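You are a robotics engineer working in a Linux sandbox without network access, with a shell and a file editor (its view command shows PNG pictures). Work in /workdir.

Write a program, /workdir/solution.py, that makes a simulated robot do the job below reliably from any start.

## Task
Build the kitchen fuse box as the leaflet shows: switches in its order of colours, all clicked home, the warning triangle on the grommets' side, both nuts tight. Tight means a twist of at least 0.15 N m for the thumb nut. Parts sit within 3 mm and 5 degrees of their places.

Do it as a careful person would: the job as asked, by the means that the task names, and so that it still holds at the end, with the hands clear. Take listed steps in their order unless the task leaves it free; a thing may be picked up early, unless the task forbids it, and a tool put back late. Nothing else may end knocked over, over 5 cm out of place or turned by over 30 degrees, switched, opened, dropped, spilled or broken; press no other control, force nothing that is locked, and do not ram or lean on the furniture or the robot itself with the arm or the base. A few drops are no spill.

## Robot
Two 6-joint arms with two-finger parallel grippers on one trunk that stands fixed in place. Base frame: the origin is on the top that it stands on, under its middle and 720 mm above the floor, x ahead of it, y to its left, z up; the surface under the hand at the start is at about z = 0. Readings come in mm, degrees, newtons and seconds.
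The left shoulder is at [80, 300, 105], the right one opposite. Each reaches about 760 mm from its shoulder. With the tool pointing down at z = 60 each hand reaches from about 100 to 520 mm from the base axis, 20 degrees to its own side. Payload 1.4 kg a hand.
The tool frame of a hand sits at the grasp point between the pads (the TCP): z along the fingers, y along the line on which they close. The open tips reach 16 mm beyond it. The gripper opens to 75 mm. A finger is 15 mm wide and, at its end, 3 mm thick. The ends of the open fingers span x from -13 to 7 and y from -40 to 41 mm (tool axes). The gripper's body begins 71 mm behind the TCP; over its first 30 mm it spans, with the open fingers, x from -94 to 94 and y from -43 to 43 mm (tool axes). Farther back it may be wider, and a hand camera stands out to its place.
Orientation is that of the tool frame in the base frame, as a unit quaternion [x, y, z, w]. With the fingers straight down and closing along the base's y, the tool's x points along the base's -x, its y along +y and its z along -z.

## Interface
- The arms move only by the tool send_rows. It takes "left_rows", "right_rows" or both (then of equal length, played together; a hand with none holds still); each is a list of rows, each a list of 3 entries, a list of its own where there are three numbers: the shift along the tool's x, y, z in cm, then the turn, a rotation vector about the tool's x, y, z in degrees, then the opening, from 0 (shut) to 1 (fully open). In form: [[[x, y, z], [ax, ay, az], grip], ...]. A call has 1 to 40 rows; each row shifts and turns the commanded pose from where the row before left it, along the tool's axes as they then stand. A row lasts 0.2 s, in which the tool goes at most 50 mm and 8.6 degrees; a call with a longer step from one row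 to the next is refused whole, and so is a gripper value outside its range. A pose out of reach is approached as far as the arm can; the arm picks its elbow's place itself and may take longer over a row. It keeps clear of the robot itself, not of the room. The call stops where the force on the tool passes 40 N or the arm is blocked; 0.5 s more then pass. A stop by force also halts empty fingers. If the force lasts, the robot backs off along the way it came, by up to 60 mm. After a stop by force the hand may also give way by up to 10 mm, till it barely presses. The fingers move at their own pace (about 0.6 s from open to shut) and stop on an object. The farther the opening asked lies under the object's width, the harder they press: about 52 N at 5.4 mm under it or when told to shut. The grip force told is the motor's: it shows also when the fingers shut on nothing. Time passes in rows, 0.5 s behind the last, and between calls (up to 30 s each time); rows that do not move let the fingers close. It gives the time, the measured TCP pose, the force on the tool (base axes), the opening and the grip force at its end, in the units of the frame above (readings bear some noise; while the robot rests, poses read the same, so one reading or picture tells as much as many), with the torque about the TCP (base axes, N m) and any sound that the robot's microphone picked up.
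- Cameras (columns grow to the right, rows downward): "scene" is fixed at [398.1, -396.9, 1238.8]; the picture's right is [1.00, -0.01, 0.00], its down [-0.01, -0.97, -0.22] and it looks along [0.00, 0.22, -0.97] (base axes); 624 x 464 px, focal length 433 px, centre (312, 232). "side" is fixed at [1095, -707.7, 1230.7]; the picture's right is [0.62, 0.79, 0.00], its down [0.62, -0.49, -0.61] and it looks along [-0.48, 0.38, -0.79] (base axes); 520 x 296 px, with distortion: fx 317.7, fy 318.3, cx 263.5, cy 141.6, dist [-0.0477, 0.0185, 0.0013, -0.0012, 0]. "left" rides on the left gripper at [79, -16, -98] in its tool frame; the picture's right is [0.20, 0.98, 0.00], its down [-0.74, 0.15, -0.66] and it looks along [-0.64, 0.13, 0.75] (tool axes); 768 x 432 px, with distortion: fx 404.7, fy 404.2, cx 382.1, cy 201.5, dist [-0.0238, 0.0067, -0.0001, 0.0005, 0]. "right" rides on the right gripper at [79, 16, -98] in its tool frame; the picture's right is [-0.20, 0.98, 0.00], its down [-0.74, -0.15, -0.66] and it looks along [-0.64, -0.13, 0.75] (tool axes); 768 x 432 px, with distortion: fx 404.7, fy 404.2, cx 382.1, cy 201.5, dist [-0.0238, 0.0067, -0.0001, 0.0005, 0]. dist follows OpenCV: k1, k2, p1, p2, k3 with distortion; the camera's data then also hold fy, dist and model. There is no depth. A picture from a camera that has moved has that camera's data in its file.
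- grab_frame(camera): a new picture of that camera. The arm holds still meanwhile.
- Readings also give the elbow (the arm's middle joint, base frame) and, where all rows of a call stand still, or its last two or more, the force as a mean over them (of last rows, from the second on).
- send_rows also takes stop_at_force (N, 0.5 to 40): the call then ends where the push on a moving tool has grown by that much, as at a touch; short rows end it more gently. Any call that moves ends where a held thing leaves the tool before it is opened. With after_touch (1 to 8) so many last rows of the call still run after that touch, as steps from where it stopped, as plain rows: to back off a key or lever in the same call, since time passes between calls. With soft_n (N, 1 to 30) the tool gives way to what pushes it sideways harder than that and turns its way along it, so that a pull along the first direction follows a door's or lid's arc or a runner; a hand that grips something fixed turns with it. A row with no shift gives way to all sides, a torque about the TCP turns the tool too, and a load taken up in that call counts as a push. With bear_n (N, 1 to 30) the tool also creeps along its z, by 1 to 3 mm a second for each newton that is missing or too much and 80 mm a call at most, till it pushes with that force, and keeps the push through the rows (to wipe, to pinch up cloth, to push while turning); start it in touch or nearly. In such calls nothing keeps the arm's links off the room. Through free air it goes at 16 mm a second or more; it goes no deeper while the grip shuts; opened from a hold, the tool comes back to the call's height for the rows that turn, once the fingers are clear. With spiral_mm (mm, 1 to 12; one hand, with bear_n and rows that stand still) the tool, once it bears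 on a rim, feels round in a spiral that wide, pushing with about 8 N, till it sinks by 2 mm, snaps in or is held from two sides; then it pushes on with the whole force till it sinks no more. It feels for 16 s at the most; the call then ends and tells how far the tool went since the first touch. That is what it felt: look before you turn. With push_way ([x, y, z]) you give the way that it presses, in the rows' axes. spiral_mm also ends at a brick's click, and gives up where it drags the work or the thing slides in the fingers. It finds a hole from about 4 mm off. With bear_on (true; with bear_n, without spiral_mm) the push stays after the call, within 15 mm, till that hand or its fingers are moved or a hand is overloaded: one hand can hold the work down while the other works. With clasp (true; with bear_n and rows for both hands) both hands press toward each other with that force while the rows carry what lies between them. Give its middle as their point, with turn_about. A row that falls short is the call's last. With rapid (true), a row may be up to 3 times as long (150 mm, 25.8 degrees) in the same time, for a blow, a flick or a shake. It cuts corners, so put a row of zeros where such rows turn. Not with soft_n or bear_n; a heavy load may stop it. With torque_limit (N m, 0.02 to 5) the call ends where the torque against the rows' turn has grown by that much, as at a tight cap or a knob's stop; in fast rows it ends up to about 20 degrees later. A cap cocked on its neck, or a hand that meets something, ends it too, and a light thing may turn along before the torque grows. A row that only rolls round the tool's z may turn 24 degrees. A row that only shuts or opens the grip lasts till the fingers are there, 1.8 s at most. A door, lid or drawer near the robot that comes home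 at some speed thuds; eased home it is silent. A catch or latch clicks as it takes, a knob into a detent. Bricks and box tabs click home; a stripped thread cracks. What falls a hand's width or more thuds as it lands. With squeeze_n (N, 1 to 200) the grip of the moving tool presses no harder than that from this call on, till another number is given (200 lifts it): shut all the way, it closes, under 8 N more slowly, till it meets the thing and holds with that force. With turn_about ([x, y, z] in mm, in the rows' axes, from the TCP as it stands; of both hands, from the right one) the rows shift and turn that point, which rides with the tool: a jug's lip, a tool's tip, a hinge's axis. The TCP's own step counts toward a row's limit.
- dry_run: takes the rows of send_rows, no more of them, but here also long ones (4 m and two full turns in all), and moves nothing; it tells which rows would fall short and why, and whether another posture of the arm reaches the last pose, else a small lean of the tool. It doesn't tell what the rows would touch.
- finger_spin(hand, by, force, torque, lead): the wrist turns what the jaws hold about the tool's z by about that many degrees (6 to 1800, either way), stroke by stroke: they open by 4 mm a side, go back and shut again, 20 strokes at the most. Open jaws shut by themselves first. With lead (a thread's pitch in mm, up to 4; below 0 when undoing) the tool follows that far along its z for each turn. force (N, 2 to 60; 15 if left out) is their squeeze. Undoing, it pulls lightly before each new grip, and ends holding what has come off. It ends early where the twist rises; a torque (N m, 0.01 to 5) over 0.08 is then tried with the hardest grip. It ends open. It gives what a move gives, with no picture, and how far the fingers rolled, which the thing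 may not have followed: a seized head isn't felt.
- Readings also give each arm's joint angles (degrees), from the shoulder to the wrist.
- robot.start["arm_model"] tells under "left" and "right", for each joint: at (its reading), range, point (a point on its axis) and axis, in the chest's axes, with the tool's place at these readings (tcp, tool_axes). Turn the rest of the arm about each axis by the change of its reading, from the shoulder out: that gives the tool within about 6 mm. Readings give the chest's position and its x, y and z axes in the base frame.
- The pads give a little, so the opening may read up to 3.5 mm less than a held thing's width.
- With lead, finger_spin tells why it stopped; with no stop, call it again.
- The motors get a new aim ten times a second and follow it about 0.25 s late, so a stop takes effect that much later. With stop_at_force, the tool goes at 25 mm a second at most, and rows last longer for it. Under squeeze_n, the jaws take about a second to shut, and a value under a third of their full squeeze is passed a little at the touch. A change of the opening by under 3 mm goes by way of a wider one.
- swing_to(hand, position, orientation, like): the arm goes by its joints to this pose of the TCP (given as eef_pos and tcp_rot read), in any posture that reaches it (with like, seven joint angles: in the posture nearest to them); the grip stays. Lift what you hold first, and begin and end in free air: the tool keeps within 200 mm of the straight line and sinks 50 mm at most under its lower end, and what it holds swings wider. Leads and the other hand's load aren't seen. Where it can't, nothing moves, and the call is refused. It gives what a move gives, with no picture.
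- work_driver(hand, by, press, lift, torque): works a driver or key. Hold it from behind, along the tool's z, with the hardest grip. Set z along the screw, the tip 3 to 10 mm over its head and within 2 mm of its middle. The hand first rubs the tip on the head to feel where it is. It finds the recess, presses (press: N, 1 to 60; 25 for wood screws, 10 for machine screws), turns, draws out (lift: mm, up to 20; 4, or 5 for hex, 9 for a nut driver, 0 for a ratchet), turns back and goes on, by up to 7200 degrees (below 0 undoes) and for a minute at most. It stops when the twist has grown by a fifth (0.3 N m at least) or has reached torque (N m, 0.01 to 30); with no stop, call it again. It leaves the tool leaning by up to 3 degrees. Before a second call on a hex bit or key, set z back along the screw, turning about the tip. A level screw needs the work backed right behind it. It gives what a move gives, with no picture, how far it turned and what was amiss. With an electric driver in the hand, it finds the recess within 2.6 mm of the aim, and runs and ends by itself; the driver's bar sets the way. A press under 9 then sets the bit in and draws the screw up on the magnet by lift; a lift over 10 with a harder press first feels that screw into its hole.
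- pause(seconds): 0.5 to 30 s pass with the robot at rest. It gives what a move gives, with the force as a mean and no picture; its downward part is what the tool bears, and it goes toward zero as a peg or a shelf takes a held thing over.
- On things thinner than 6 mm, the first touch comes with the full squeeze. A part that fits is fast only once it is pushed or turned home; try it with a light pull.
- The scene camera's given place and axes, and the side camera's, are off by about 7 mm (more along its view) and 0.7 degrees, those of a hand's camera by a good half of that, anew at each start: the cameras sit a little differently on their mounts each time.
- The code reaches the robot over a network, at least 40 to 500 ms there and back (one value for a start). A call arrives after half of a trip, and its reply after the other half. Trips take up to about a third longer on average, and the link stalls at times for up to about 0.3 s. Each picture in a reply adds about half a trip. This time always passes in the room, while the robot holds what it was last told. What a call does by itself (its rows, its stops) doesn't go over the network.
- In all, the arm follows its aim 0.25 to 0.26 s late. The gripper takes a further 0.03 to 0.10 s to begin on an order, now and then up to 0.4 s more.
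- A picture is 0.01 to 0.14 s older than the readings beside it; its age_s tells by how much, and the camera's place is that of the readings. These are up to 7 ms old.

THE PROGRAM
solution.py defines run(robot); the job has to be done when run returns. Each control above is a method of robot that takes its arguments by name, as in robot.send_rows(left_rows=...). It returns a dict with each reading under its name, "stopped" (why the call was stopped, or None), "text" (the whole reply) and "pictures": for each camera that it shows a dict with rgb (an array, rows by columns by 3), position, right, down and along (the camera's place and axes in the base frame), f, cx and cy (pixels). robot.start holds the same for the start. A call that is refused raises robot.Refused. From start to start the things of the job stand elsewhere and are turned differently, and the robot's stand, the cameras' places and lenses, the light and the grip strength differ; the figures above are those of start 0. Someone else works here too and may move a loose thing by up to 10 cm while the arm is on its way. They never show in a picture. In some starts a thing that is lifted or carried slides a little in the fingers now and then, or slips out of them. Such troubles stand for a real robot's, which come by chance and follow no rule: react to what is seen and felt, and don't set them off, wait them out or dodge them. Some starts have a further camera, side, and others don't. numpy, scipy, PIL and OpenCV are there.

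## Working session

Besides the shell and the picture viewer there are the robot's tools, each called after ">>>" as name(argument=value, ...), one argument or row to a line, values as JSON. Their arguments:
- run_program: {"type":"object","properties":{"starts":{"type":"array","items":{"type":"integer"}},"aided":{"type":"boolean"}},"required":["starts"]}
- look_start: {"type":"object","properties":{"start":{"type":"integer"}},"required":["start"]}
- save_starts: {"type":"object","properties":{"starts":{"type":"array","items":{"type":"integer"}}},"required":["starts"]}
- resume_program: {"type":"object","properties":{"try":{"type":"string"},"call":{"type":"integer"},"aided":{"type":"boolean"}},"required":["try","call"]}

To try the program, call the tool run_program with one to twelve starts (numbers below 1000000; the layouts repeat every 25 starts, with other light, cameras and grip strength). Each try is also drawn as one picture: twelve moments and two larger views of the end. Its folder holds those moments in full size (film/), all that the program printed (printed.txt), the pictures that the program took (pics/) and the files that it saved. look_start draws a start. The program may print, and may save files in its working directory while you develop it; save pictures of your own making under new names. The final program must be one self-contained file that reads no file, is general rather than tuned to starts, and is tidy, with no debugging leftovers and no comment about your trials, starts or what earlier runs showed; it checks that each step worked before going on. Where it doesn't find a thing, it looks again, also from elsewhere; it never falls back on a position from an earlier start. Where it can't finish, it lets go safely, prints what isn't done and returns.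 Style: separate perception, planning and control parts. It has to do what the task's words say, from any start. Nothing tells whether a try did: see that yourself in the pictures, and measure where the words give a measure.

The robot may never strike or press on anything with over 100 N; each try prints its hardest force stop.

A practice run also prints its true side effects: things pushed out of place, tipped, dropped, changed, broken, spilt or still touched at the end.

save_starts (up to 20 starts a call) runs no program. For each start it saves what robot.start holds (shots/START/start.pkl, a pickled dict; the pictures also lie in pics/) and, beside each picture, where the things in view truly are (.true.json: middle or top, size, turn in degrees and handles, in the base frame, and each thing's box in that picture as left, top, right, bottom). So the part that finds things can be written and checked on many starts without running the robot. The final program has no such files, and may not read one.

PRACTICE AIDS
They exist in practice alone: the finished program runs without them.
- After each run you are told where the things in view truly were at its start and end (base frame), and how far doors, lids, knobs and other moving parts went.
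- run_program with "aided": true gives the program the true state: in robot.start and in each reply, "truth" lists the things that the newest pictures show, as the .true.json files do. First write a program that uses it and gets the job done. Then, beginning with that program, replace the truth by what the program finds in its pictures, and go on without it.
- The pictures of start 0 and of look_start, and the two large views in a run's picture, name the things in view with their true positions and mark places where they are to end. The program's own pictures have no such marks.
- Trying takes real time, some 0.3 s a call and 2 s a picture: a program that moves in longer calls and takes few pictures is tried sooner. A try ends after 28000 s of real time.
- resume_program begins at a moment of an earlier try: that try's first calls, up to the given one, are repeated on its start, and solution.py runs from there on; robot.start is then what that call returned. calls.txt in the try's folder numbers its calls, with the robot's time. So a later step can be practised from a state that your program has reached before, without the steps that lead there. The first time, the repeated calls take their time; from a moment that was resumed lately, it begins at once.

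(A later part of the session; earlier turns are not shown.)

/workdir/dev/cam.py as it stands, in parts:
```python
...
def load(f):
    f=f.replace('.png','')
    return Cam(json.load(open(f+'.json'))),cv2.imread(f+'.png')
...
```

```bash
cd /workdir; cat > /tmp/snd.py <<'E'
import re,glob
for f in sorted(glob.glob('/workdir/runs/03[0-2]_*/trace.txt')+glob.glob('/workdir/runs/02[89]_*/trace.txt')):
    out=[];seat=-1;seq={}
    for l in open(f):
        m=re.search(r'=== seat (\d+)',l)
        if m: seat=int(m.group(1)); seq[seat]=[]
        m=re.search(r"'heard: (.*?)'",l)
        if m: seq.setdefault(seat,[]).append(m.group(1))
    click=[0,1,4,5,6,7,8,9,10,11,13,17]
    print(f.split('/')[-2],'last',seat,{k:v for k,v in seq.items() if v!=(['snap'] if k in click else [])})
E
python3 /tmp/snd.py
```

```text
028_start0 last 1 {1: []}
028_start1 last 17 {}
028_start2 last 1 {1: []}
028_start6 last 1 {1: []}
029_start0 last 17 {0: []}
029_start10 last 17 {17: []}
029_start11 last 15 {}
029_start12 last 15 {}
029_start19 last 15 {}
029_start2 last 17 {}
029_start20 last 11 {11: []}
029_start3 last 15 {}
029_start4 last 17 {}
029_start5 last 1 {1: []}
029_start6 last 15 {1: ['snap', 'pop']}
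029_start8 last 15 {}
030_start13 last 17 {}
030_start14 last 17 {}
030_start15 last 7 {7: []}
030_start16 last 0 {0: []}
030_start17 last 17 {}
030_start18 last 17 {}
030_start21 last 17 {}
030_start22 last 17 {}
030_start23 last 17 {17: ['snap', 'pop', 'snap']}
030_start24 last 10 {0: ['snap', 'pop'], 10: []}
030_start7 last 17 {}
030_start9 last 17 {}
031_start16 last 1 {}
032_start15 last 17 {}
032_start20 last 17 {}
032_start24 last 17 {}
032_start26 last 17 {}
032_start28 last 17 {14: ['pop']}
032_start33 last 17 {}
032_start35 last 17 {}
032_start37 last 17 {}
032_start38 last 17 {0: ['snap', 'pop', 'snap']}
032_start41 last 17 {1: ['snap', 'pop']}
032_start44 last 17 {}
032_start5 last 12 {}
```

```bash
cd /workdir; for r in 029_start6 030_start23 030_start24 032_start38 032_start41; do echo == $r; grep -B6 -A5 "heard: pop" runs/$r/trace.txt | sed 's/\["[a-z]* joints allow.*//' | cut -c1-150; done; echo; grep -A32 "=== seat 17" runs/029_start10/trace.txt | cut -c1-150| tail -24;  grep -A32 "=== seat 0" runs/029_start0/trace.txt | cut -c1-150 | tail -26
```

```text
== 029_start6
    settled 1.03 [141 t=389] off [ 0.17 -0.52 10.06 -0.25  0.24 -0.45] F [0.4, -0.3, 0.0] w 13.1 snap
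    push 4 [143 t=393] off [ 0.52 -0.38  0.33 -0.1  -0.23  0.24] F [1.8, -0.4, 2.9] w 13.1 
    push 8 [144 t=395] off [ 0.95 -0.87 -0.34 -0.22 -0.35  0.15] F [1.0, -1.3, 8.6] w 13.1 
    push 12 [145 t=397] off [ 1.05 -1.08 -0.71 -0.29 -0.37  0.04] F [0.5, -0.9, 12.5] w 13.1 
    [146] send_rows {} None snap 
    push 16 [146 t=398] off [ 1.23 -1.09 -1.14 -0.36 -0.4   0.02] F [0.9, -1.7, 15.7] w 13.1 snap
    [147] send_rows {} None pop 
  [149 t=403] SEATED green earth bar True [ 1.07 -0.2   0.48 -0.15 -0.03 -0.16]
    [152 t=408] fit green earth bar edges 0.84 of 241, colours 0.87 [-1.07  0.19  3.49 -1.28  1.64  0.4 ]  est-true [-3.5 -0.6  2.1] yaw 0.0 tilt 0
  [152 t=408] MISS green earth bar True True [-0.9   0.02  1.63 -1.45  1.59  0.23]
[152 t=408] === seat 2 cable grommet wall 869 robot 302
  [152 t=408] take cable grommet [ 267. -354.   10.] right slant 0 width 12.9 at [ 0.  -0.  24.5]
== 030_start23
    [1061 t=2822] fit fuse box cover edges 0.81 of 95, colours 0.94 [-0.23 -0.2  -0.26 -0.04  0.03  0.07]  est-true [-1.3 -1.3  0.9] yaw 0.6 tilt 0
    [1061 t=2822] fit clear window edges 0.61 of 101, colours 0.83 [ 0.18  0.23  0.56 -0.14 -0.31 -0.59]  est-true [-1.8 -1.1  4.7] yaw 0.3 tilt 0
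    settled 0.80 [1061 t=2822] off [ 0.36  0.16  9.04  0.22  0.23 -0.56] F [-0.8, -0.4, -1.4] w 11.0 
    push 4 [1063 t=2829] off [ 0.67  0.54  3.34  0.13 -0.1  -0.55] F [2.2, 0.2, 2.0] w 11.0 
    [1064] send_rows {} None snap 
    push 8 [1064 t=2831] off [ 0.92  0.37  2.55 -0.02 -0.27 -0.5 ] F [-1.4, 0.9, 2.8] w 11.0 snap
    [1065] send_rows {} None pop 
    [1066] send_rows {'squeeze_n': 200} None snap 
  [1067 t=2837] SEATED clear window True [-0.49  0.16  2.81 -0.05  0.13 -0.58]
    [1070 t=2844] fit fuse box cover edges 0.87 of 117, colours 0.97 [ 0.31  0.1   0.27 -0.03  0.05 -0.09]  est-true [-1.3 -1.4  0.9] yaw 0.6 tilt 0
    [1070 t=2844] fit clear window edges 0.64 of 96, colours 0.80 [ 0.59  0.03  1.11 -1.7  -0.78  0.56]  est-true [-2.2 -1.3  2.7] yaw 0.9 tilt 0
  [1070 t=2844] MISS clear window True True [-0.6  -0.02  0.99  1.64  0.89 -0.02]
== 030_start24
    [169 t=575] fit blue neutral bar edges 0.61 of 184, colours 0.85 [ 1.08  0.52 -0.14  0.11 -0.15 -0.5 ]  est-true [-0.7 -1.  -0.8] yaw -0.3 tilt 1
    [171 t=578] fit blue neutral bar edges 0.57 of 183, colours 0.86 [ 0.54  0.16 -0.59 -0.09  0.09  0.12]  est-true [-0.8 -0.2 -0.6] yaw 0.0 tilt 1
    settled 0.72 [177 t=589] off [-0.05 -0.36 10.12  0.28  0.43 -0.41] F [0.2, -0.3, 0.1] w 12.7 
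    push 4 [179 t=593] off [ 1.7  -0.99 -0.2  -0.1  -0.27 -0.23] F [0.8, -1.4, 4.4] w 12.7 
    [180] send_rows {} None snap 
    push 8 [180 t=595] off [ 1.05 -0.58 -1.01 -0.17 -0.18 -0.24] F [1.9, -2.0, 8.0] w 12.7 snap
    [181] send_rows {} None pop 
  [183 t=600] SEATED blue neutral bar True [ 1.3  -0.1   0.11 -0.05 -0.32 -0.12]
    [186 t=607] fit blue neutral bar edges 0.82 of 241, colours 0.87 [-0.01 -0.14  0.3  -0.14  0.39  0.1 ]  est-true [-1.2  0.5 -0.4] yaw 0.2 tilt 0
  [186 t=607] MISS blue neutral bar True True [-0.   -0.15  0.17 -0.19  0.06 -0.02]
[186 t=607] === seat 1 green earth bar wall 1571 robot 431
  [186 t=607] survey 5 ['orange breaker', 'green breaker']
== 032_start38
    [128 t=494] fit blue neutral bar edges 0.60 of 203, colours 0.82 [ 0.19 -0.12 -0.24 -0.14  0.02  0.04]  est-true [-3.8 -1.2  2. ] yaw -0.0 tilt 0
    settled 0.44 [128 t=494] off [ 0.08 -0.01 10.66 -0.19  0.07 -0.06] F [0.6, -0.5, -0.1] w 13.3 
    push 4 [130 t=500] off [ 0.93 -0.5  -0.75 -0.16 -0.21 -0.03] F [0.5, -0.4, 1.5] w 13.3 
    push 8 [131 t=501] off [ 1.56 -0.99 -2.48 -0.44 -0.29 -0.11] F [-0.6, 0.1, 6.1] w 13.3 
    [132] send_rows {} None snap 
    push 12 [132 t=503] off [ 1.65 -1.28 -3.21 -0.51 -0.31 -0.11] F [0.8, 0.8, 9.9] w 13.3 snap
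    [133] send_rows {} None pop 
    [134] send_rows {'squeeze_n': 200} None snap 
  [135 t=507] SEATED blue neutral bar True [ 1.67 -0.38 -0.9  -0.31 -0.06 -0.26]
    [138 t=512] fit blue neutral bar edges 0.85 of 254, colours 0.80 [-0.16 -0.48  0.27 -1.17  0.84 -0.01]  est-true [-4.  -1.   2.5] yaw -0.2 tilt 0
  [138 t=512] MISS blue neutral bar True True [-0.17 -0.48  0.18 -1.47  0.78 -0.28]
[138 t=512] === seat 1 green earth bar wall 1585 robot 279
== 032_start41
    settled 0.72 [119 t=429] off [-0.36 -0.01  9.24 -0.42  0.05 -0.09] F [0.8, 0.0, -0.8] w 13.0 snap
    push 4 [121 t=435] off [-0.61 -0.17  0.95 -0.13  0.2   0.03] F [1.6, -0.5, 2.7] w 13.0 
    push 8 [122 t=436] off [-1.65 -0.47 -0.21 -0.19  0.44  0.08] F [1.4, 0.2, 8.1] w 13.0 
    push 12 [123 t=438] off [-1.42 -1.01 -0.95 -0.28  0.55 -0.01] F [0.8, 0.6, 12.8] w 13.0 
    [124] send_rows {} None snap 
    push 16 [124 t=440] off [-1.77 -1.45 -1.23 -0.38  0.67 -0.02] F [1.3, -0.4, 16.7] w 13.0 snap
    [125] send_rows {} None pop 
  [127 t=445] SEATED green earth bar True [ 0.12 -0.46  1.05 -0.09  0.11  0.04]
    [130 t=450] fit green earth bar edges 0.57 of 266, colours 0.87 [-0.44 -0.6   1.23 -2.5   0.14  0.39]  est-true [-1.7  2.5 -1.7] yaw 0.5 tilt 0
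  [130 t=450] MISS green earth bar True True [-0.54 -0.46  0.63 -2.59  0.25  0.42]
[130 t=450] === seat 2 cable grommet wall 1347 robot 269
  [130 t=450] take cable grommet [113. -78.  10.] left slant 0 width 12.9 play 0.0 at [-0.   0.  24.5]

  [993 t=2772] insert
    [997 t=2784] fit fuse box cover edges 0.84 of 95, colours 0.95 [-0.17 -0.21 -0.17 -0.05  0.02  0.05]  est-true [-3.2  0.6 -0.2] yaw 0.0 tilt 0
    [997 t=2784] fit clear window edges 0.46 of 103, colours 0.77 [ 0.93  0.15 -0.18 -1.53 -0.04  0.53]  est-true [-2.1 -0.1  2.4] yaw 0.7 tilt 0
    [999 t=2788] fit fuse box cover edges 0.82 of 97, colours 0.96 [ 0.13  0.06  0.16  0.01  0.02 -0.03]  est-true [-3.2  0.6 -0.2] yaw 0.0 tilt 0
    [999 t=2788] fit clear window edges 0.45 of 101, colours 0.76 [-1.14  0.27  3.13 -0.55  1.53  0.52]  est-true [-1.8  1.3  5.2] yaw 0.5 tilt 1
    settled 0.91 [1001 t=2794] off [-0.06 -0.   10.08 -0.64 -0.18  0.12] F [-1.0, 0.9, -1.3] w 10.9 
    push 4 [1003 t=2799] off [ 0.69 -0.49  8.79  0.73  0.04 -0.16] F [-3.4, -0.5, 2.3] w 10.9 
    push 8 [1004 t=2800] off [ 1.15 -1.33  8.28  0.36 -0.16 -0.14] F [-3.4, -0.7, 7.1] w 10.9 
    [1006 t=2802] fit fuse box cover edges 0.82 of 97, colours 0.93 [-0.19 -0.52 -0.21 -0.09  0.02  0.09]  est-true [-3.2  0.6 -0.2] yaw 0.0 tilt 0
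    [1006 t=2802] fit clear window edges 0.47 of 104, colours 0.77 [-2.21  0.08  2.7   0.62  0.67  0.66]  est-true [-2.5  3.   7.5] yaw 1.6 tilt 3
    [1008 t=2806] fit fuse box cover edges 0.80 of 98, colours 0.93 [ 0.57  0.62 -0.    0.13 -0.07 -0.09]  est-true [-3.2  0.6 -0.2] yaw 0.0 tilt 0
    [1008 t=2806] fit clear window edges 0.49 of 105, colours 0.76 [-0.25  0.07  0.17  0.19 -0.06  0.4 ]  est-true [-1.9  2.3  7.1] yaw 2.5 tilt 2
    settled 1.76 [1018 t=2825] off [-0.88  0.18 11.23 -0.08  0.18  0.43] F [-2.6, -0.3, 0.0] w 10.9 
    push 4 [1020 t=2830] off [-0.75 -0.52 11.6   0.81  0.38  0.2 ] F [-3.5, -0.3, 1.6] w 10.9 
    push 8 [1021 t=2832] off [-0.38 -0.73 11.14  0.53  0.19  0.2 ] F [-1.5, 0.0, 7.0] w 10.9 
    [1023 t=2833] fit fuse box cover edges 0.82 of 98, colours 0.95 [ 0.09 -0.55 -0.21 -0.09 -0.02  0.08]  est-true [-3.2  0.6 -0.2] yaw 0.0 tilt 0
    [1023 t=2833] fit clear window edges 0.47 of 104, colours 0.77 [-0.21  0.21  0.07  0.56 -0.15  0.11]  est-true [-2.2  3.9  7.6] yaw 2.5 tilt 2
    [1025 t=2838] fit fuse box cover edges 0.81 of 96, colours 0.95 [ 0.41  0.43 -0.21  0.05 -0.01 -0.08]  est-true [-3.2  0.6 -0.2] yaw 0.0 tilt 0
    [1025 t=2838] fit clear window edges 0.46 of 104, colours 0.76 [ 0.16  0.2  -0.    0.58 -0.03  0.02]  est-true [-1.6  3.3  7.1] yaw 2.4 tilt 2
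    settled 4.29 [1035 t=2857] off [-1.35  0.07 10.96  0.15  0.41  0.8 ] F [-1.7, -0.8, 0.4] w 10.9 
    push 4 [1037 t=2862] off [-0.48 -0.08 10.82  0.39  0.45  0.48] F [-3.4, -1.7, 1.9] w 10.9 
    push 8 [1038 t=2864] off [-0.41 -0.56 10.46  0.24  0.34  0.44] F [-2.7, -0.9, 5.7] w 10.9 
    [1040 t=2865] fit fuse box cover edges 0.82 of 98, colours 0.95 [-0.52 -0.43 -0.18 -0.07  0.06  0.1 ]  est-true [-3.2  0.6 -0.2] yaw 0.0 tilt 0
    [1040 t=2865] fit clear window edges 0.42 of 104, colours 0.77 [ 0.04  0.2  -0.09  0.54 -0.2   0.12]  est-true [-1.7  3.4  7.9] yaw 2.7 tilt 2
    settled 0.78 [91 t=313] off  F [-1.8, 0.2, -1.1] w 27.0 
  [92 t=314] width 13.1
  [92 t=314] insert
    [96 t=324] fit blue neutral bar edges 0.59 of 208, colours 0.82 [-1.33  0.58 -1.53  0.13 -0.09  0.45]  est-true [-2.7 -3.1  0.9] yaw 0.2 tilt 0
    [98 t=327] fit blue neutral bar edges 0.56 of 208, colours 0.81 [-0.47  0.18 -0.6   0.19  0.03  0.1 ]  est-true [-3.4 -4.2  1. ] yaw 0.3 tilt 1
    settled 0.71 [100 t=331] off [-0.13 -0.35 10.06 -0.33 -0.18 -0.48] F [-1.1, -0.4, -1.1] w 13.1 
    push 4 [102 t=335] off [ 0.83 -0.21  0.66  0.01 -0.2   0.11] F [0.0, 0.9, 3.1] w 13.1 
    push 8 [103 t=337] off [ 1.33 -0.82 -0.13 -0.13 -0.42  0.06] F [-0.3, -1.1, 6.9] w 13.1 
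    push 12 [104 t=339] off [ 2.14 -0.63 -0.41 -0.17 -0.44 -0.07] F [2.0, 1.4, 11.0] w 13.1 
    push 16 [105 t=340] off [ 2.25 -0.96 -0.77 -0.3  -0.48 -0.07] F [1.5, -0.4, 14.3] w 13.1 
    [107 t=341] fit blue neutral bar edges 0.56 of 206, colours 0.80 [-0.2   0.07 -0.17  0.05  0.37  0.2 ]  est-true [-3.6 -4.   0.6] yaw 0.4 tilt 0
  [109 t=346] SEATED blue neutral bar False [ 1.32 -0.71  0.33 -0.23 -0.5   0.05]
    [112 t=352] fit blue neutral bar edges 0.85 of 263, colours 0.81 [ 0.35 -0.48  2.02  0.65  0.56  0.02]  est-true [-3.3 -3.4  1.6] yaw 0.4 tilt 0
  [112 t=352] MISS blue neutral bar False True [ 0.83 -0.35  1.32 -0.88 -1.07  0.06]
  [112 t=352] press right
    [116 t=359] fit blue neutral bar edges 0.45 of 212, colours 0.85 [-0.45 -0.88 -1.28 -0.27 -0.54 -0.04]  est-true [-3.1 -3.3  1.7] yaw 0.4 tilt 0
    settled 0.53 [117 t=362] off  F [2.3, 1.2, 1.0] w 0.0 
    push 4 [119 t=366] off  F [3.0, 1.2, 5.7] w 0.0 
    push 8 [120 t=368] off  F [4.0, 0.9, 10.5] w 0.0 
    push 12 [121 t=370] off  F [1.2, -0.3, 12.5] w 0.0 
    push 17 [122 t=372] off  F [3.3, 2.0, 18.6] w 0.0 
    push 23 [123 t=373] off  F [3.6, 0.6, 23.0] w 0.0 
    [128 t=384] fit blue neutral bar edges 0.62 of 263, colours 0.81 [-0.59 -0.06  0.31  0.23  1.19  0.22]  est-true [-3.1 -3.6  1.8] yaw 0.6 tilt 0
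  [128 t=384] MISS blue neutral bar False True [ 1.17 -0.12  1.52 -0.86 -1.71  0.28]
  [128 t=384] press right
    [132 t=394] fit blue neutral bar edges 0.57 of 214, colours 0.84 [ 0.53 -0.62 -1.8  -0.56 -0.79 -0.23]  est-true [-3.1 -3.1  0.8] yaw 0.4 tilt 0
```

```bash
cd /workdir; cat > /tmp/tz.py <<'E'
import pickle,sys,numpy as np
r,name,a,b=sys.argv[1],sys.argv[2],int(sys.argv[3]),int(sys.argv[4])
log=pickle.load(open(f'/workdir/runs/{r}/log.pkl','rb')); last=None
print('==',r)
for n,k,o,i in log:
    if i and a<=i<=b and o!='refused' and o.get('truth') and n=='grab_frame':
        for t in o['truth']:
            if name in t['name']:
                s=(t['centre'],t['yaw'],t['tilt'])
                if s!=last: print(i,t['name'],s,{k:v for k,v in t.items() if k not in('name','centre','yaw','tilt','size','box','boxes')} if last is None else '')
                last=s
E
python3 /tmp/tz.py 029_start6 'earth' 140 2000; python3 /tmp/tz.py 030_start24 neutral 170 2000;  python3 /tmp/tz.py 032_start41 earth 119 2000; python3 /tmp/tz.py 032_start41 neutral 80 2000;python3 /tmp/tz.py 029_start0 neutral 100 2000; python3 /tmp/tz.py 029_start0 earth 130 2000; grep -A48 "=== seat 0" runs/029_start0/trace.txt | cut -c1-150 | tail -15
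```

```text
== 029_start6
152 green earth bar ([394.0, -185.0, 28.0], -90.0, 0) {'foot_top_z': [16.0, 39.0]}
== 030_start24
171 blue neutral bar ([343.0, -54.0, 35.0], -90.0, 1) {'foot_top_z': [23.0, 47.0]}
186 blue neutral bar ([344.0, -55.0, 28.0], -90.0, 0) 
== 032_start41
119 green earth bar ([394.0, 165.0, 36.0], -90.0, 0) {'foot_top_z': [25.0, 48.0]}
130 green earth bar ([394.0, 165.0, 29.0], -90.0, 0) 
== 032_start41
80 blue neutral bar ([139.0, 260.0, 12.0], 84.0, 0) {'foot_top_z': [0.0, 23.0]}
89 blue neutral bar ([392.0, 246.0, 45.0], 90.0, 7) 
91 blue neutral bar ([396.0, 242.0, 37.0], 90.0, 5) 
104 blue neutral bar ([394.0, 245.0, 28.0], 90.0, 0) 
== 029_start0
107 blue neutral bar ([394.0, -155.0, 28.0], -90.0, 0) {'foot_top_z': [16.0, 40.0]}
== 029_start0
132 green earth bar ([526.0, 287.0, 12.0], -115.0, 0) {'foot_top_z': [0.0, 23.0]}
161 green earth bar ([194.0, 88.0, 31.0], 120.0, 1) 
173 green earth bar ([193.0, 87.0, 12.0], 120.0, 0) 
184 green earth bar ([393.0, -236.0, 51.0], 90.0, 1) 
186 green earth bar ([394.0, -236.0, 39.0], 90.0, 1) 
193 green earth bar ([394.0, -235.0, 29.0], 90.0, 0) 
213 green earth bar ([394.0, -235.0, 28.0], 90.0, 0) 
    push 4 [135 t=401] off  F [2.3, 1.5, 5.6] w 0.0 
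    push 8 [136 t=403] off  F [0.6, 0.1, 8.5] w 0.0 
    push 12 [137 t=404] off  F [1.2, 1.2, 12.2] w 0.0 
    push 17 [138 t=406] off  F [2.9, -0.1, 17.4] w 0.0 
    push 23 [139 t=408] off  F [-0.1, 0.7, 23.4] w 0.0 
    [144 t=420] fit blue neutral bar edges 0.61 of 261, colours 0.80 [-0.63  0.35  0.32  0.71  0.97  0.23]  est-true [-3.4 -3.5  0.9] yaw 0.6 tilt 0
  [144 t=420] MISS blue neutral bar False True [ 1.06 -0.42  0.68 -1.01 -1.92  0.31]
[144 t=420] === seat 1 green earth bar wall 923 robot 289
  [146 t=430] take green earth bar [521. 286.  11.] left slant 11 width 14 at [-2.19  0.   23.29]
    [149 t=438] fit green earth bar edges 0.55 of 280, colours 0.79 [ 0.63 -0.11 -0.72 -0.05 -0.04 -0.09]  est-true [-4.9 -0.9 -0.9] yaw 0.2 tilt 0
    [152 t=450] fit green earth bar edges 0.79 of 281, colours 0.90 [ 0.76  0.44 -1.06  0.25 -0.05  0.06]  est-true [-4.9 -0.7 -1. ] yaw 0.2 tilt 0
    settled 0.38 [152 t=450] off  F [-1.7, 0.9, -0.5] w 27.0 
    settled 0.18 [156 t=459] off  F [0.9, -0.9, 0.3] w 27.0 
  [157 t=460] width 12.8
  [157 t=460] set down at [190.  80.   0.] [0. 0. 1.]
```

```bash
cd /workdir; cat > /tmp/hs.py <<'E'
import pickle,sys,glob,collections
for r,a,b in (('029_start0',100,145),('029_start6',143,155),('030_start24',178,190)):
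    log=pickle.load(open(f'/workdir/runs/{r}/log.pkl','rb'))
    for n,k,o,i in log:
        if i and a<=i<=b and o!='refused' and ('heard' in o['text'] or 'snap' in o['text']): print(r,i,n,o.get('heard'))
log=pickle.load(open('/workdir/runs/029_start0/log.pkl','rb'))
for n,k,o,i in log:
    if i in(101,102,103,104,105,106): print(i,o['t'],o['right_eef_pos'],o['right_contact_force'])
    if i==107: print(o['text'][:300])
C=collections.Counter()
for f in glob.glob('/workdir/runs/03[02]_*/log.pkl')+glob.glob('/workdir/runs/029_*/log.pkl'):
    last={}
    for n,k,o,i in pickle.load(open(f,'rb')):
        if o!='refused':
            for t in o.get('truth') or []:
                if ' bar' in t['name']: last[t['name']]=(t['centre'][2],tuple(t['foot_top_z']))
    for v in last.values(): C[v]+=1
print(C)
E
python3 /tmp/hs.py
```

```text
029_start6 146 send_rows snap
029_start6 147 send_rows pop
030_start24 180 send_rows snap
030_start24 181 send_rows pop
101 333.5 [392.2, -157.1, 35.6] [0.9, -1.0, 0.1]
102 335.2 [392.3, -157.5, 35.4] [0.0, 0.9, 3.1]
103 336.9 [391.7, -157.9, 34.7] [-0.3, -1.1, 6.9]
104 338.6 [391.9, -158.7, 34.4] [2.0, 1.4, 11.0]
105 340.3 [391.6, -158.8, 34.1] [1.5, -0.4, 14.3]
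106 341.4 [392.3, -157.9, 35.3] [0.6, 0.2, 0.7]
taken
Counter({(28.0, (16.0, 39.0)): 68, (12.0, (0.0, 23.0)): 3, (29.0, (17.0, 40.0)): 1})
```

```bash
cd /workdir; for r in 20 26 41; do echo == $r; grep -m1 -B17 "sits badly" runs/032_start$r/trace.txt | sed 's/edges.*\] *est-true/est-true/; s/\["[a-z]* joints allow.*//; s/  */ /g' | cut -c1-130; done; echo; sed -n 104,138p runs/032_start26/trace.txt | sed 's/edges.*\] *est-true/est-true/; s/  */ /g' | cut -c1-130
```

```text
== 20
 [328 t=1014] fit surge protector base est-true [ 0.1 -6.7 -0.1] yaw 0.1 tilt 0
 settled 0.27 [329 t=1017] off F [-0.7, 0.4, -0.9] w 58.2 
 settled 0.98 [332 t=1022] off F [-0.7, -0.3, -0.1] w 58.2 
 [333 t=1024] width 43.7
 [333 t=1024] insert
 [337 t=1034] fit surge protector base est-true [-1.1 -5.9 1.5] yaw -0.3 tilt 1
 [339 t=1038] fit surge protector base est-true [-1.9 -5.7 0.6] yaw -0.4 tilt 0
 settled 0.87 [342 t=1044] off [-0.4 0.37 9.05 -0.61 -0.12 -0.2 ] F [-1.5, -4.2, -2.3] w 43.7 
 push 4 [344 t=1048] off [ 2.3 -0.79 -1.1 -0.25 -0.56 -0.06] F [-1.4, -2.4, 1.4] w 43.7 
 push 8 [345 t=1050] off [ 3.68 0.25 -2.04 -0.19 -0.75 -0.13] F [2.5, 4.2, 8.0] w 43.7 
 push 12 [346 t=1052] off [ 4.6 -0. -2.92 -0.27 -0.92 -0.15] F [2.8, 4.9, 13.3] w 43.7 
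 push 16 [347 t=1053] off [ 6.31 -1.14 -4.58 -0.37 -1.36 -0.13] F [2.3, 2.8, 18.1] w 43.7 
 [349 t=1055] fit surge protector base est-true [-0.8 -5.3 0.5] yaw -0.3 tilt 0
 [351 t=1059] SEATED surge protector base False [ 2.07 0.46 -0.14 -0.09 -0.33 -0.09]
 [354 t=1068] fit surge protector base est-true [-1.3 -6.3 0.3] yaw -0.6 tilt 0
 [357 t=1074] fit surge protector base est-true [-1.3 -6.3 0.5] yaw -0.6 tilt 0
 [357 t=1074] MISS surge protector base False True [ 3.04 -0.03 -0.12 -0.04 -0.34 -0.32]
Trying again, as the surge protector base sits badly.
== 26
 settled 3.23 [456 t=1261] off [ 1.61 -0.08 8.65 0.49 -0.17 -0.23] F [1.4, -1.0, -0.6] w 44.6 snap
 push 4 [458 t=1266] off [ 1.39 -2.38 4.21 -0.14 -0.18 -0.11] F [-3.9, 0.7, 2.5] w 44.6 
 push 8 [459 t=1267] off [ 2.11 -2.89 3.04 -0.24 -0.61 -0.03] F [-0.6, 0.9, 7.4] w 44.6 
 push 12 [460 t=1269] off [ 2.85 -3.04 2.18 -0.28 -0.69 -0.09] F [-2.2, 1.5, 11.1] w 44.6 
 push 16 [461 t=1271] off [ 3.41 -3.18 1.65 -0.28 -0.87 -0.08] F [-0.8, -0.4, 15.8] w 44.6 
 [463 t=1272] fit black leakage switch est-true [-3.5 3.6 1.5] yaw 0.1 tilt 0
 [465 t=1276] fit black leakage switch est-true [-2.9 3.7 1.9] yaw -0.0 tilt 1
 settled 3.28 [475 t=1294] off [1.64 0.17 7.22 0.38 0.02 0.15] F [-0.1, 0.2, -1.9] w 44.6 
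 push 4 [477 t=1298] off [ 3.37 -0.76 -0.48 -0.17 -0.67 0.01] F [2.5, -1.4, 4.1] w 44.6 
 push 8 [478 t=1300] off [ 4.26 -1.23 -1.85 -0.27 -0.98 0.02] F [-0.6, -1.0, 7.0] w 44.6 
 push 12 [479 t=1302] off [ 4.69 -1.46 -2.42 -0.25 -1.15 0.04] F [1.0, -2.5, 11.9] w 44.6 
 push 16 [480 t=1303] off [ 5.47 -1.61 -3.05 -0.35 -1.18 -0.1 ] F [1.2, -0.3, 14.9] w 44.6 
 [482 t=1305] fit black leakage switch est-true [-2.8 3.3 1.9] yaw 0.1 tilt 0
 [484 t=1310] SEATED black leakage switch False [ 2.9 0.47 0.55 0.26 -0.31 0.12]
 [487 t=1319] fit black leakage switch est-true [-2.8 3.6 0.5] yaw -0.4 tilt 0
 [490 t=1326] fit black leakage switch est-true [-3.1 3.5 1.3] yaw -0.4 tilt 0
 [490 t=1326] MISS black leakage switch False True [ 3.66 -0.19 -0.06 -0.16 -0.19 -0.41]
Trying again, as the black leakage switch sits badly.
== 41
 push 12 [211 t=652] off [ 2.68 1.23 -0.64 0.02 -0.62 0.14] F [0.5, -1.2, 11.9] w 44.4 
 push 16 [212 t=654] off [ 2.6 1.1 -1.25 -0.03 -0.62 0.17] F [0.8, -2.1, 16.6] w 44.4 
 [214 t=655] fit red main switch est-true [-2.4 3.3 -0.5] yaw 0.1 tilt 4
 [216 t=660] SEATED red main switch False [ 0.1 0.81 1.2 -0.04 -0.03 -0.01]
 [219 t=665] fit red main switch est-true [-2.2 2.2 -0. ] yaw 0.6 tilt 0
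 [219 t=665] MISS red main switch False True [1.79 0.05 0.66 0.16 2.01 0.54]
 [219 t=665] press left
 [223 t=677] fit red main switch est-true [-2.2 2. -0.3] yaw 0.4 tilt 0
 settled 0.84 [224 t=679] off F [-0.4, 0.2, 0.0] w 0.1 
 push 4 [226 t=684] off F [1.4, 0.1, 4.2] w 0.1 
 push 8 [227 t=685] off F [2.0, -0.4, 8.4] w 0.1 
 push 12 [228 t=687] off F [2.2, 0.8, 13.6] w 0.1 
 push 17 [229 t=689] off F [1.8, 0.7, 17.1] w 0.1 
 push 23 [230 t=690] off F [0.7, 0.0, 21.1] w 0.1 
 [235 t=702] fit red main switch est-true [-2.2 1.8 -0.7] yaw 0.1 tilt 0
 [238 t=712] fit red main switch est-true [-2.2 1.7 -0.6] yaw 0.1 tilt 0
 [238 t=712] MISS red main switch False True [ 3.05 0.01 0.07 0.03 1.01 -0.02]
Trying again, as the red main switch sits badly.

 settled 1.26 [176 t=596] off [-0.63 0.24 10.47 -0.33 0.12 -0.11] F [-0.3, -1.1, -0.2] w 12.9 
 push 4 [178 t=600] off [ 0.37 -0.65 3.24 -0.33 -0.18 0.25] F [2.6, 0.7, 3.0] w 12.8 
 push 8 [179 t=602] off [ 1.33 -0.61 2.69 -0.3 -0.36 0.26] F [1.9, -0.8, 7.9] w 12.8 
 push 12 [180 t=604] off [ 1.74 -1.01 1.91 -0.38 -0.54 0.3 ] F [1.4, -0.4, 11.1] w 12.8 
 push 16 [181 t=606] off [ 1.42 -1.37 1.34 -0.47 -0.56 0.27] F [2.9, 2.1, 15.8] w 12.8 
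 [183 t=607] fit green earth bar est-true [-3.8 1.7 3.4] yaw 0.3 tilt 0
 [185 t=611] fit green earth bar est-true [-3.5 1.1 3.4] yaw 0.1 tilt 0
 settled 1.08 [187 t=616] off [ 0.82 0.06 9.68 0.12 -0.07 0.1 ] F [1.2, 0.2, -2.3] w 12.9 
 push 4 [189 t=621] off [ 1.28 -0.91 3.12 -0.03 -0.14 0.06] F [-0.3, 0.3, 2.5] w 12.8 
 push 8 [190 t=623] off [ 2.03 -1.12 2.45 -0.13 -0.35 0.04] F [-1.5, 1.0, 6.4] w 12.9 
 push 12 [191 t=625] off [ 2.28 -1.23 1.9 -0.16 -0.45 0.06] F [-0.3, 0.2, 9.8] w 12.8 
 push 16 [192 t=626] off [ 2.78 -1.65 1.05 -0.29 -0.56 0.03] F [-0.3, 2.8, 13.7] w 12.8 
 [194 t=628] fit green earth bar est-true [-4. 0.9 3.4] yaw 0.1 tilt 0
 [196 t=632] fit green earth bar est-true [-3.5 0.6 3.2] yaw 0.0 tilt 0
 settled 0.98 [198 t=637] off [-0.81 -1.09 9.19 -0.14 0.18 -0.01] F [1.6, -0.1, -0.4] w 12.9 
 push 4 [200 t=642] off [ 1.22 -0.41 3.27 -0.21 -0.31 -0.1 ] F [2.0, -0.4, 5.3] w 12.8 
 push 8 [201 t=644] off [ 1.39 -0.63 2.42 -0.28 -0.52 -0.01] F [2.1, 0.3, 8.1] w 12.8 
 push 12 [202 t=645] off [ 1.38 -0.84 2.03 -0.25 -0.71 0.1 ] F [2.0, 1.1, 12.1] w 12.8 
 push 16 [203 t=647] off [ 2.29 -1.08 1.21 -0.37 -0.81 0. ] F [0.9, -0.3, 15.7] w 12.8 
 [205 t=648] fit green earth bar est-true [-3.4 1.5 3.2] yaw 0.2 tilt 0
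 [207 t=653] fit green earth bar est-true [-4. -0. 3.9] yaw -0.1 tilt 1
 settled 0.79 [208 t=656] off [ 0.81 -0.77 11.12 -0.5 -0.12 0.56] F [1.8, -0.1, -0.2] w 12.9 
 push 4 [210 t=660] off [ 1.5 -0.37 3.63 -0.14 -0.17 -0.1 ] F [0.1, 0.4, 3.1] w 12.8 
 push 8 [211 t=662] off [ 1.93 -0.38 2.99 -0.14 -0.39 -0.05] F [0.7, 0.3, 7.5] w 12.8 
 push 12 [212 t=664] off [ 2.12 -1.04 2.3 -0.25 -0.53 -0.01] F [1.7, 0.3, 9.8] w 12.8 
 push 16 [213 t=666] off [ 2.01 -1.24 1.63 -0.3 -0.6 0.05] F [1.4, 0.3, 14.7] w 12.8 
 [215 t=667] fit green earth bar est-true [-3.5 1.4 3.7] yaw 0.2 tilt 1
 [217 t=671] fit green earth bar est-true [-3.2 0.8 3. ] yaw -0.2 tilt 0
 settled 0.71 [218 t=675] off [-0.85 1.02 10.47 0.5 0.1 -0.19] F [-0.5, -0.5, -1.3] w 12.9 
 push 4 [220 t=680] off [ 0.53 -0.25 3.09 0.17 -0.4 0.21] F [-1.5, 1.4, 1.8] w 12.9 
 push 8 [221 t=682] off [ 1.1 -0.3 2.64 0.17 -0.59 0.21] F [-1.7, -0.4, 6.6] w 12.9 
 push 12 [222 t=683] off [ 2.18 -0.57 1.57 0.02 -0.71 0.09] F [-2.2, 0.3, 9.0] w 12.9 
 push 16 [223 t=685] off [ 2.16 -0.72 1. -0.05 -0.9 0.2 ] F [-2.9, 1.2, 14.5] w 12.8 
 [225 t=686] fit green earth bar est-true [-4. 0. 3.4] yaw 0.2 tilt 0
Trying again, as the green earth bar does not go in.
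```

```bash
cd /workdir; cat > /tmp/dr.py <<'E'
import re,glob,numpy as np,pickle,collections
np.set_printoptions(precision=2,suppress=True,linewidth=200)
A=[]
for f in sorted(glob.glob('/workdir/runs/03[02]_*/trace.txt')):
    log={i:o for n,k,o,i in pickle.load(open(f.replace('trace.txt','log.pkl'),'rb'))}
    prev=None; rows=[]
    for l in open(f):
        m=re.search(r'\] take (.*?) \[.*\] (\w+) slant (\d+)',l)
        if m: part,side,slant=m.group(1),m.group(2),int(m.group(3))
        if '] insert' in l: first=True
        m=re.search(r'(settled [\d.]+|push \d+) \[(\d+) t.*off \[(.*?)\] F',l)
        if m:
            off=np.array(m.group(3).split(),float); i=int(m.group(2))
            if m.group(1).startswith('settled'): prev=off; pi=i
            elif m.group(1)=='push 4' and prev is not None and first:
                first=False
                p=np.array(log[i][side+'_eef_pos']); r=(p-[60,300 if side=='left' else -300,0])[:2]; R=np.linalg.norm(r); r/=R; t=np.array([-r[1],r[0]])
                b=lambda o: np.array([o[1],-o[0]])
                mid=(np.array(log[i-1][side+'_eef_pos'])-log[pi][side+'_eef_pos'])[:2]+b(prev)
                if 'cover' not in part and 'nut' not in part:
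                    rows.append([side=='left',slant,R,b(prev)@r,b(prev)@t,mid@r,mid@t,b(off)@r,b(off)@t,'switch' in part or 'breaker' in part or 'base' in part])
    rows=np.array(rows,float).reshape(-1,10); A.append(rows)
    for s in (1,0):
        q=rows[rows[:,0]==s]
        if len(q)>3: print(f.split('/')[-2],'L' if s else 'R',len(q),'settled',q[:,3:5].mean(0),'descent',q[:,5:7].mean(0),'push',q[:,7:9].mean(0),q[:,7:9].std(0))
A=np.vstack(A)
for lo,hi in((0,15),(15,35),(35,70)):
  for a,b in((0,330),(330,420),(420,700)):
    q=A[(A[:,1]>=lo)&(A[:,1]<hi)&(A[:,2]>a)&(A[:,2]<b)]
    if len(q): print('slant',lo,'R',a,len(q),'settled',q[:,3:5].mean(0),'descent',q[:,5:7].mean(0),q[:,5:7].std(0),'push',q[:,7:9].mean(0),q[:,7:9].std(0))
E
python3 /tmp/dr.py
```

```text
Traceback (most recent call last):
  File "/tmp/dr.py", line 19, in <module>
    mid=(np.array(log[i-1][side+'_eef_pos'])-log[pi][side+'_eef_pos'])[:2]+b(prev)
                                             ~~~~~~~^^^^^^^^^^^^^^^^^
KeyError: 'right_eef_pos'
```

```bash
cd /workdir; sed -i "s/prev=off; pi=i/prev=off; pi=i if side+'_eef_pos' in log[i] else i-1/" /tmp/dr.py; python3 /tmp/dr.py
```

```text
030_start13 R 14 settled [-0.17 -0.05] descent [ 0.04 -0.01] push [-0.17 -0.03] [0.62 1.33]
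030_start14 L 14 settled [-0.14 -0.18] descent [ 0.16 -0.47] push [ 0.02 -0.3 ] [0.55 0.58]
030_start15 R 7 settled [-0.39 -0.38] descent [-0.38 -0.39] push [-0.43 -0.25] [0.59 1.09]
030_start17 L 12 settled [-0.09 -0.34] descent [-0.12 -0.32] push [-0.07 -0.5 ] [0.26 0.81]
030_start18 L 13 settled [0.11 0.  ] descent [ 0.17 -0.16] push [ 0.31 -0.53] [0.27 0.49]
030_start21 L 8 settled [-0.13 -0.16] descent [ 0.36 -0.32] push [ 0.5  -0.45] [0.43 1.03]
030_start22 R 14 settled [-0.32 -0.11] descent [-0.41 -0.18] push [-0.54 -0.22] [0.68 0.84]
030_start23 R 13 settled [ 0.03 -0.39] descent [-0.11 -0.1 ] push [-0.35 -0.73] [0.88 0.95]
030_start24 R 6 settled [-0.05 -0.06] descent [ 0.1  -0.34] push [ 0.22 -0.16] [0.45 0.66]
030_start7 R 13 settled [-0.17 -0.04] descent [-0.3   0.01] push [-0.4 -0.2] [1.01 0.58]
030_start9 R 14 settled [-0.13 -0.35] descent [-0.12 -0.11] push [-0.21 -0.3 ] [0.7  0.78]
032_start15 R 13 settled [-0.15 -0.1 ] descent [-0.08  0.13] push [-0.08 -0.1 ] [0.48 0.91]
032_start20 L 12 settled [ 0.17 -0.05] descent [ 0.2  -0.33] push [ 0.21 -0.48] [0.68 1.11]
032_start20 R 4 settled [ 0.08 -0.31] descent [-0.45  0.6 ] push [-1.21 -0.6 ] [1.46 0.55]
032_start24 L 7 settled [ 0.06 -0.18] descent [ 0.26 -0.45] push [-0.01 -0.62] [0.43 0.76]
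032_start24 R 9 settled [-0.16 -0.03] descent [-0.43 -0.21] push [-0.33 -0.34] [0.58 0.48]
032_start26 R 15 settled [-0.2  -0.25] descent [-0.39 -0.33] push [-0.45 -0.22] [0.88 0.73]
032_start28 L 13 settled [ 0.05 -0.21] descent [ 0.02 -0.22] push [ 0.17 -0.25] [0.49 1.11]
032_start33 L 14 settled [-0.02 -0.21] descent [ 0.08 -0.29] push [-0.17 -0.48] [0.83 0.95]
032_start35 R 13 settled [-0.08  0.03] descent [0.06 0.02] push [-0.08 -0.21] [0.4  0.81]
032_start37 L 7 settled [0.13 0.04] descent [ 0.02 -0.37] push [-0.01 -0.6 ] [0.22 0.79]
032_start37 R 5 settled [-0.09 -0.19] descent [ 0.31 -0.02] push [0.32 0.76] [0.29 0.39]
032_start38 R 14 settled [-0.13 -0.31] descent [ 0.05 -0.24] push [-0.31 -0.15] [0.74 0.98]
032_start41 L 14 settled [-0.04 -0.15] descent [ 0.15 -0.52] push [ 0.36 -0.71] [0.57 0.75]
032_start44 L 14 settled [-0.04 -0.19] descent [ 0.23 -0.64] push [ 0.05 -0.34] [0.61 1.05]
032_start5 R 10 settled [-0.13  0.06] descent [-0.05 -0.14] push [-0.03  0.06] [0.69 0.78]
slant 0 R 0 146 settled [-0.08 -0.2 ] descent [ 0.01 -0.31] [0.49 0.69] push [ 0.01 -0.41] [0.59 0.88]
slant 0 R 330 55 settled [-0.01 -0.1 ] descent [-0.03 -0.23] [0.56 0.51] push [-0.18 -0.4 ] [0.63 0.89]
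slant 0 R 420 15 settled [-0.13 -0.19] descent [ 0.01 -0.04] [0.51 0.56] push [ 0.13 -0.38] [0.5  0.92]
slant 15 R 0 41 settled [-0.15 -0.12] descent [-0.16 -0.09] [0.72 0.69] push [-0.26 -0.07] [0.9  0.77]
slant 15 R 330 11 settled [-0.04  0.01] descent [-0.07 -0.01] [0.5  0.38] push [ 0.01 -0.15] [0.68 1.09]
slant 15 R 420 16 settled [-0.03 -0.22] descent [-0.34  0.09] [0.85 0.91] push [-0.92 -0.51] [1.08 1.02]
slant 35 R 0 25 settled [-0.16 -0.16] descent [ 0.1  -0.15] [0.74 0.73] push [-0.25 -0.  ] [0.89 1.04]
slant 35 R 330 2 settled [0.07 0.27] descent [ 0.17 -0.66] [0.32 0.05] push [-0.19 -0.18] [0.08 0.24]
slant 35 R 420 6 settled [-0.19 -0.24] descent [0.9 0.4] [1.17 0.86] push [0.1  0.44] [1.05 1.61]
```

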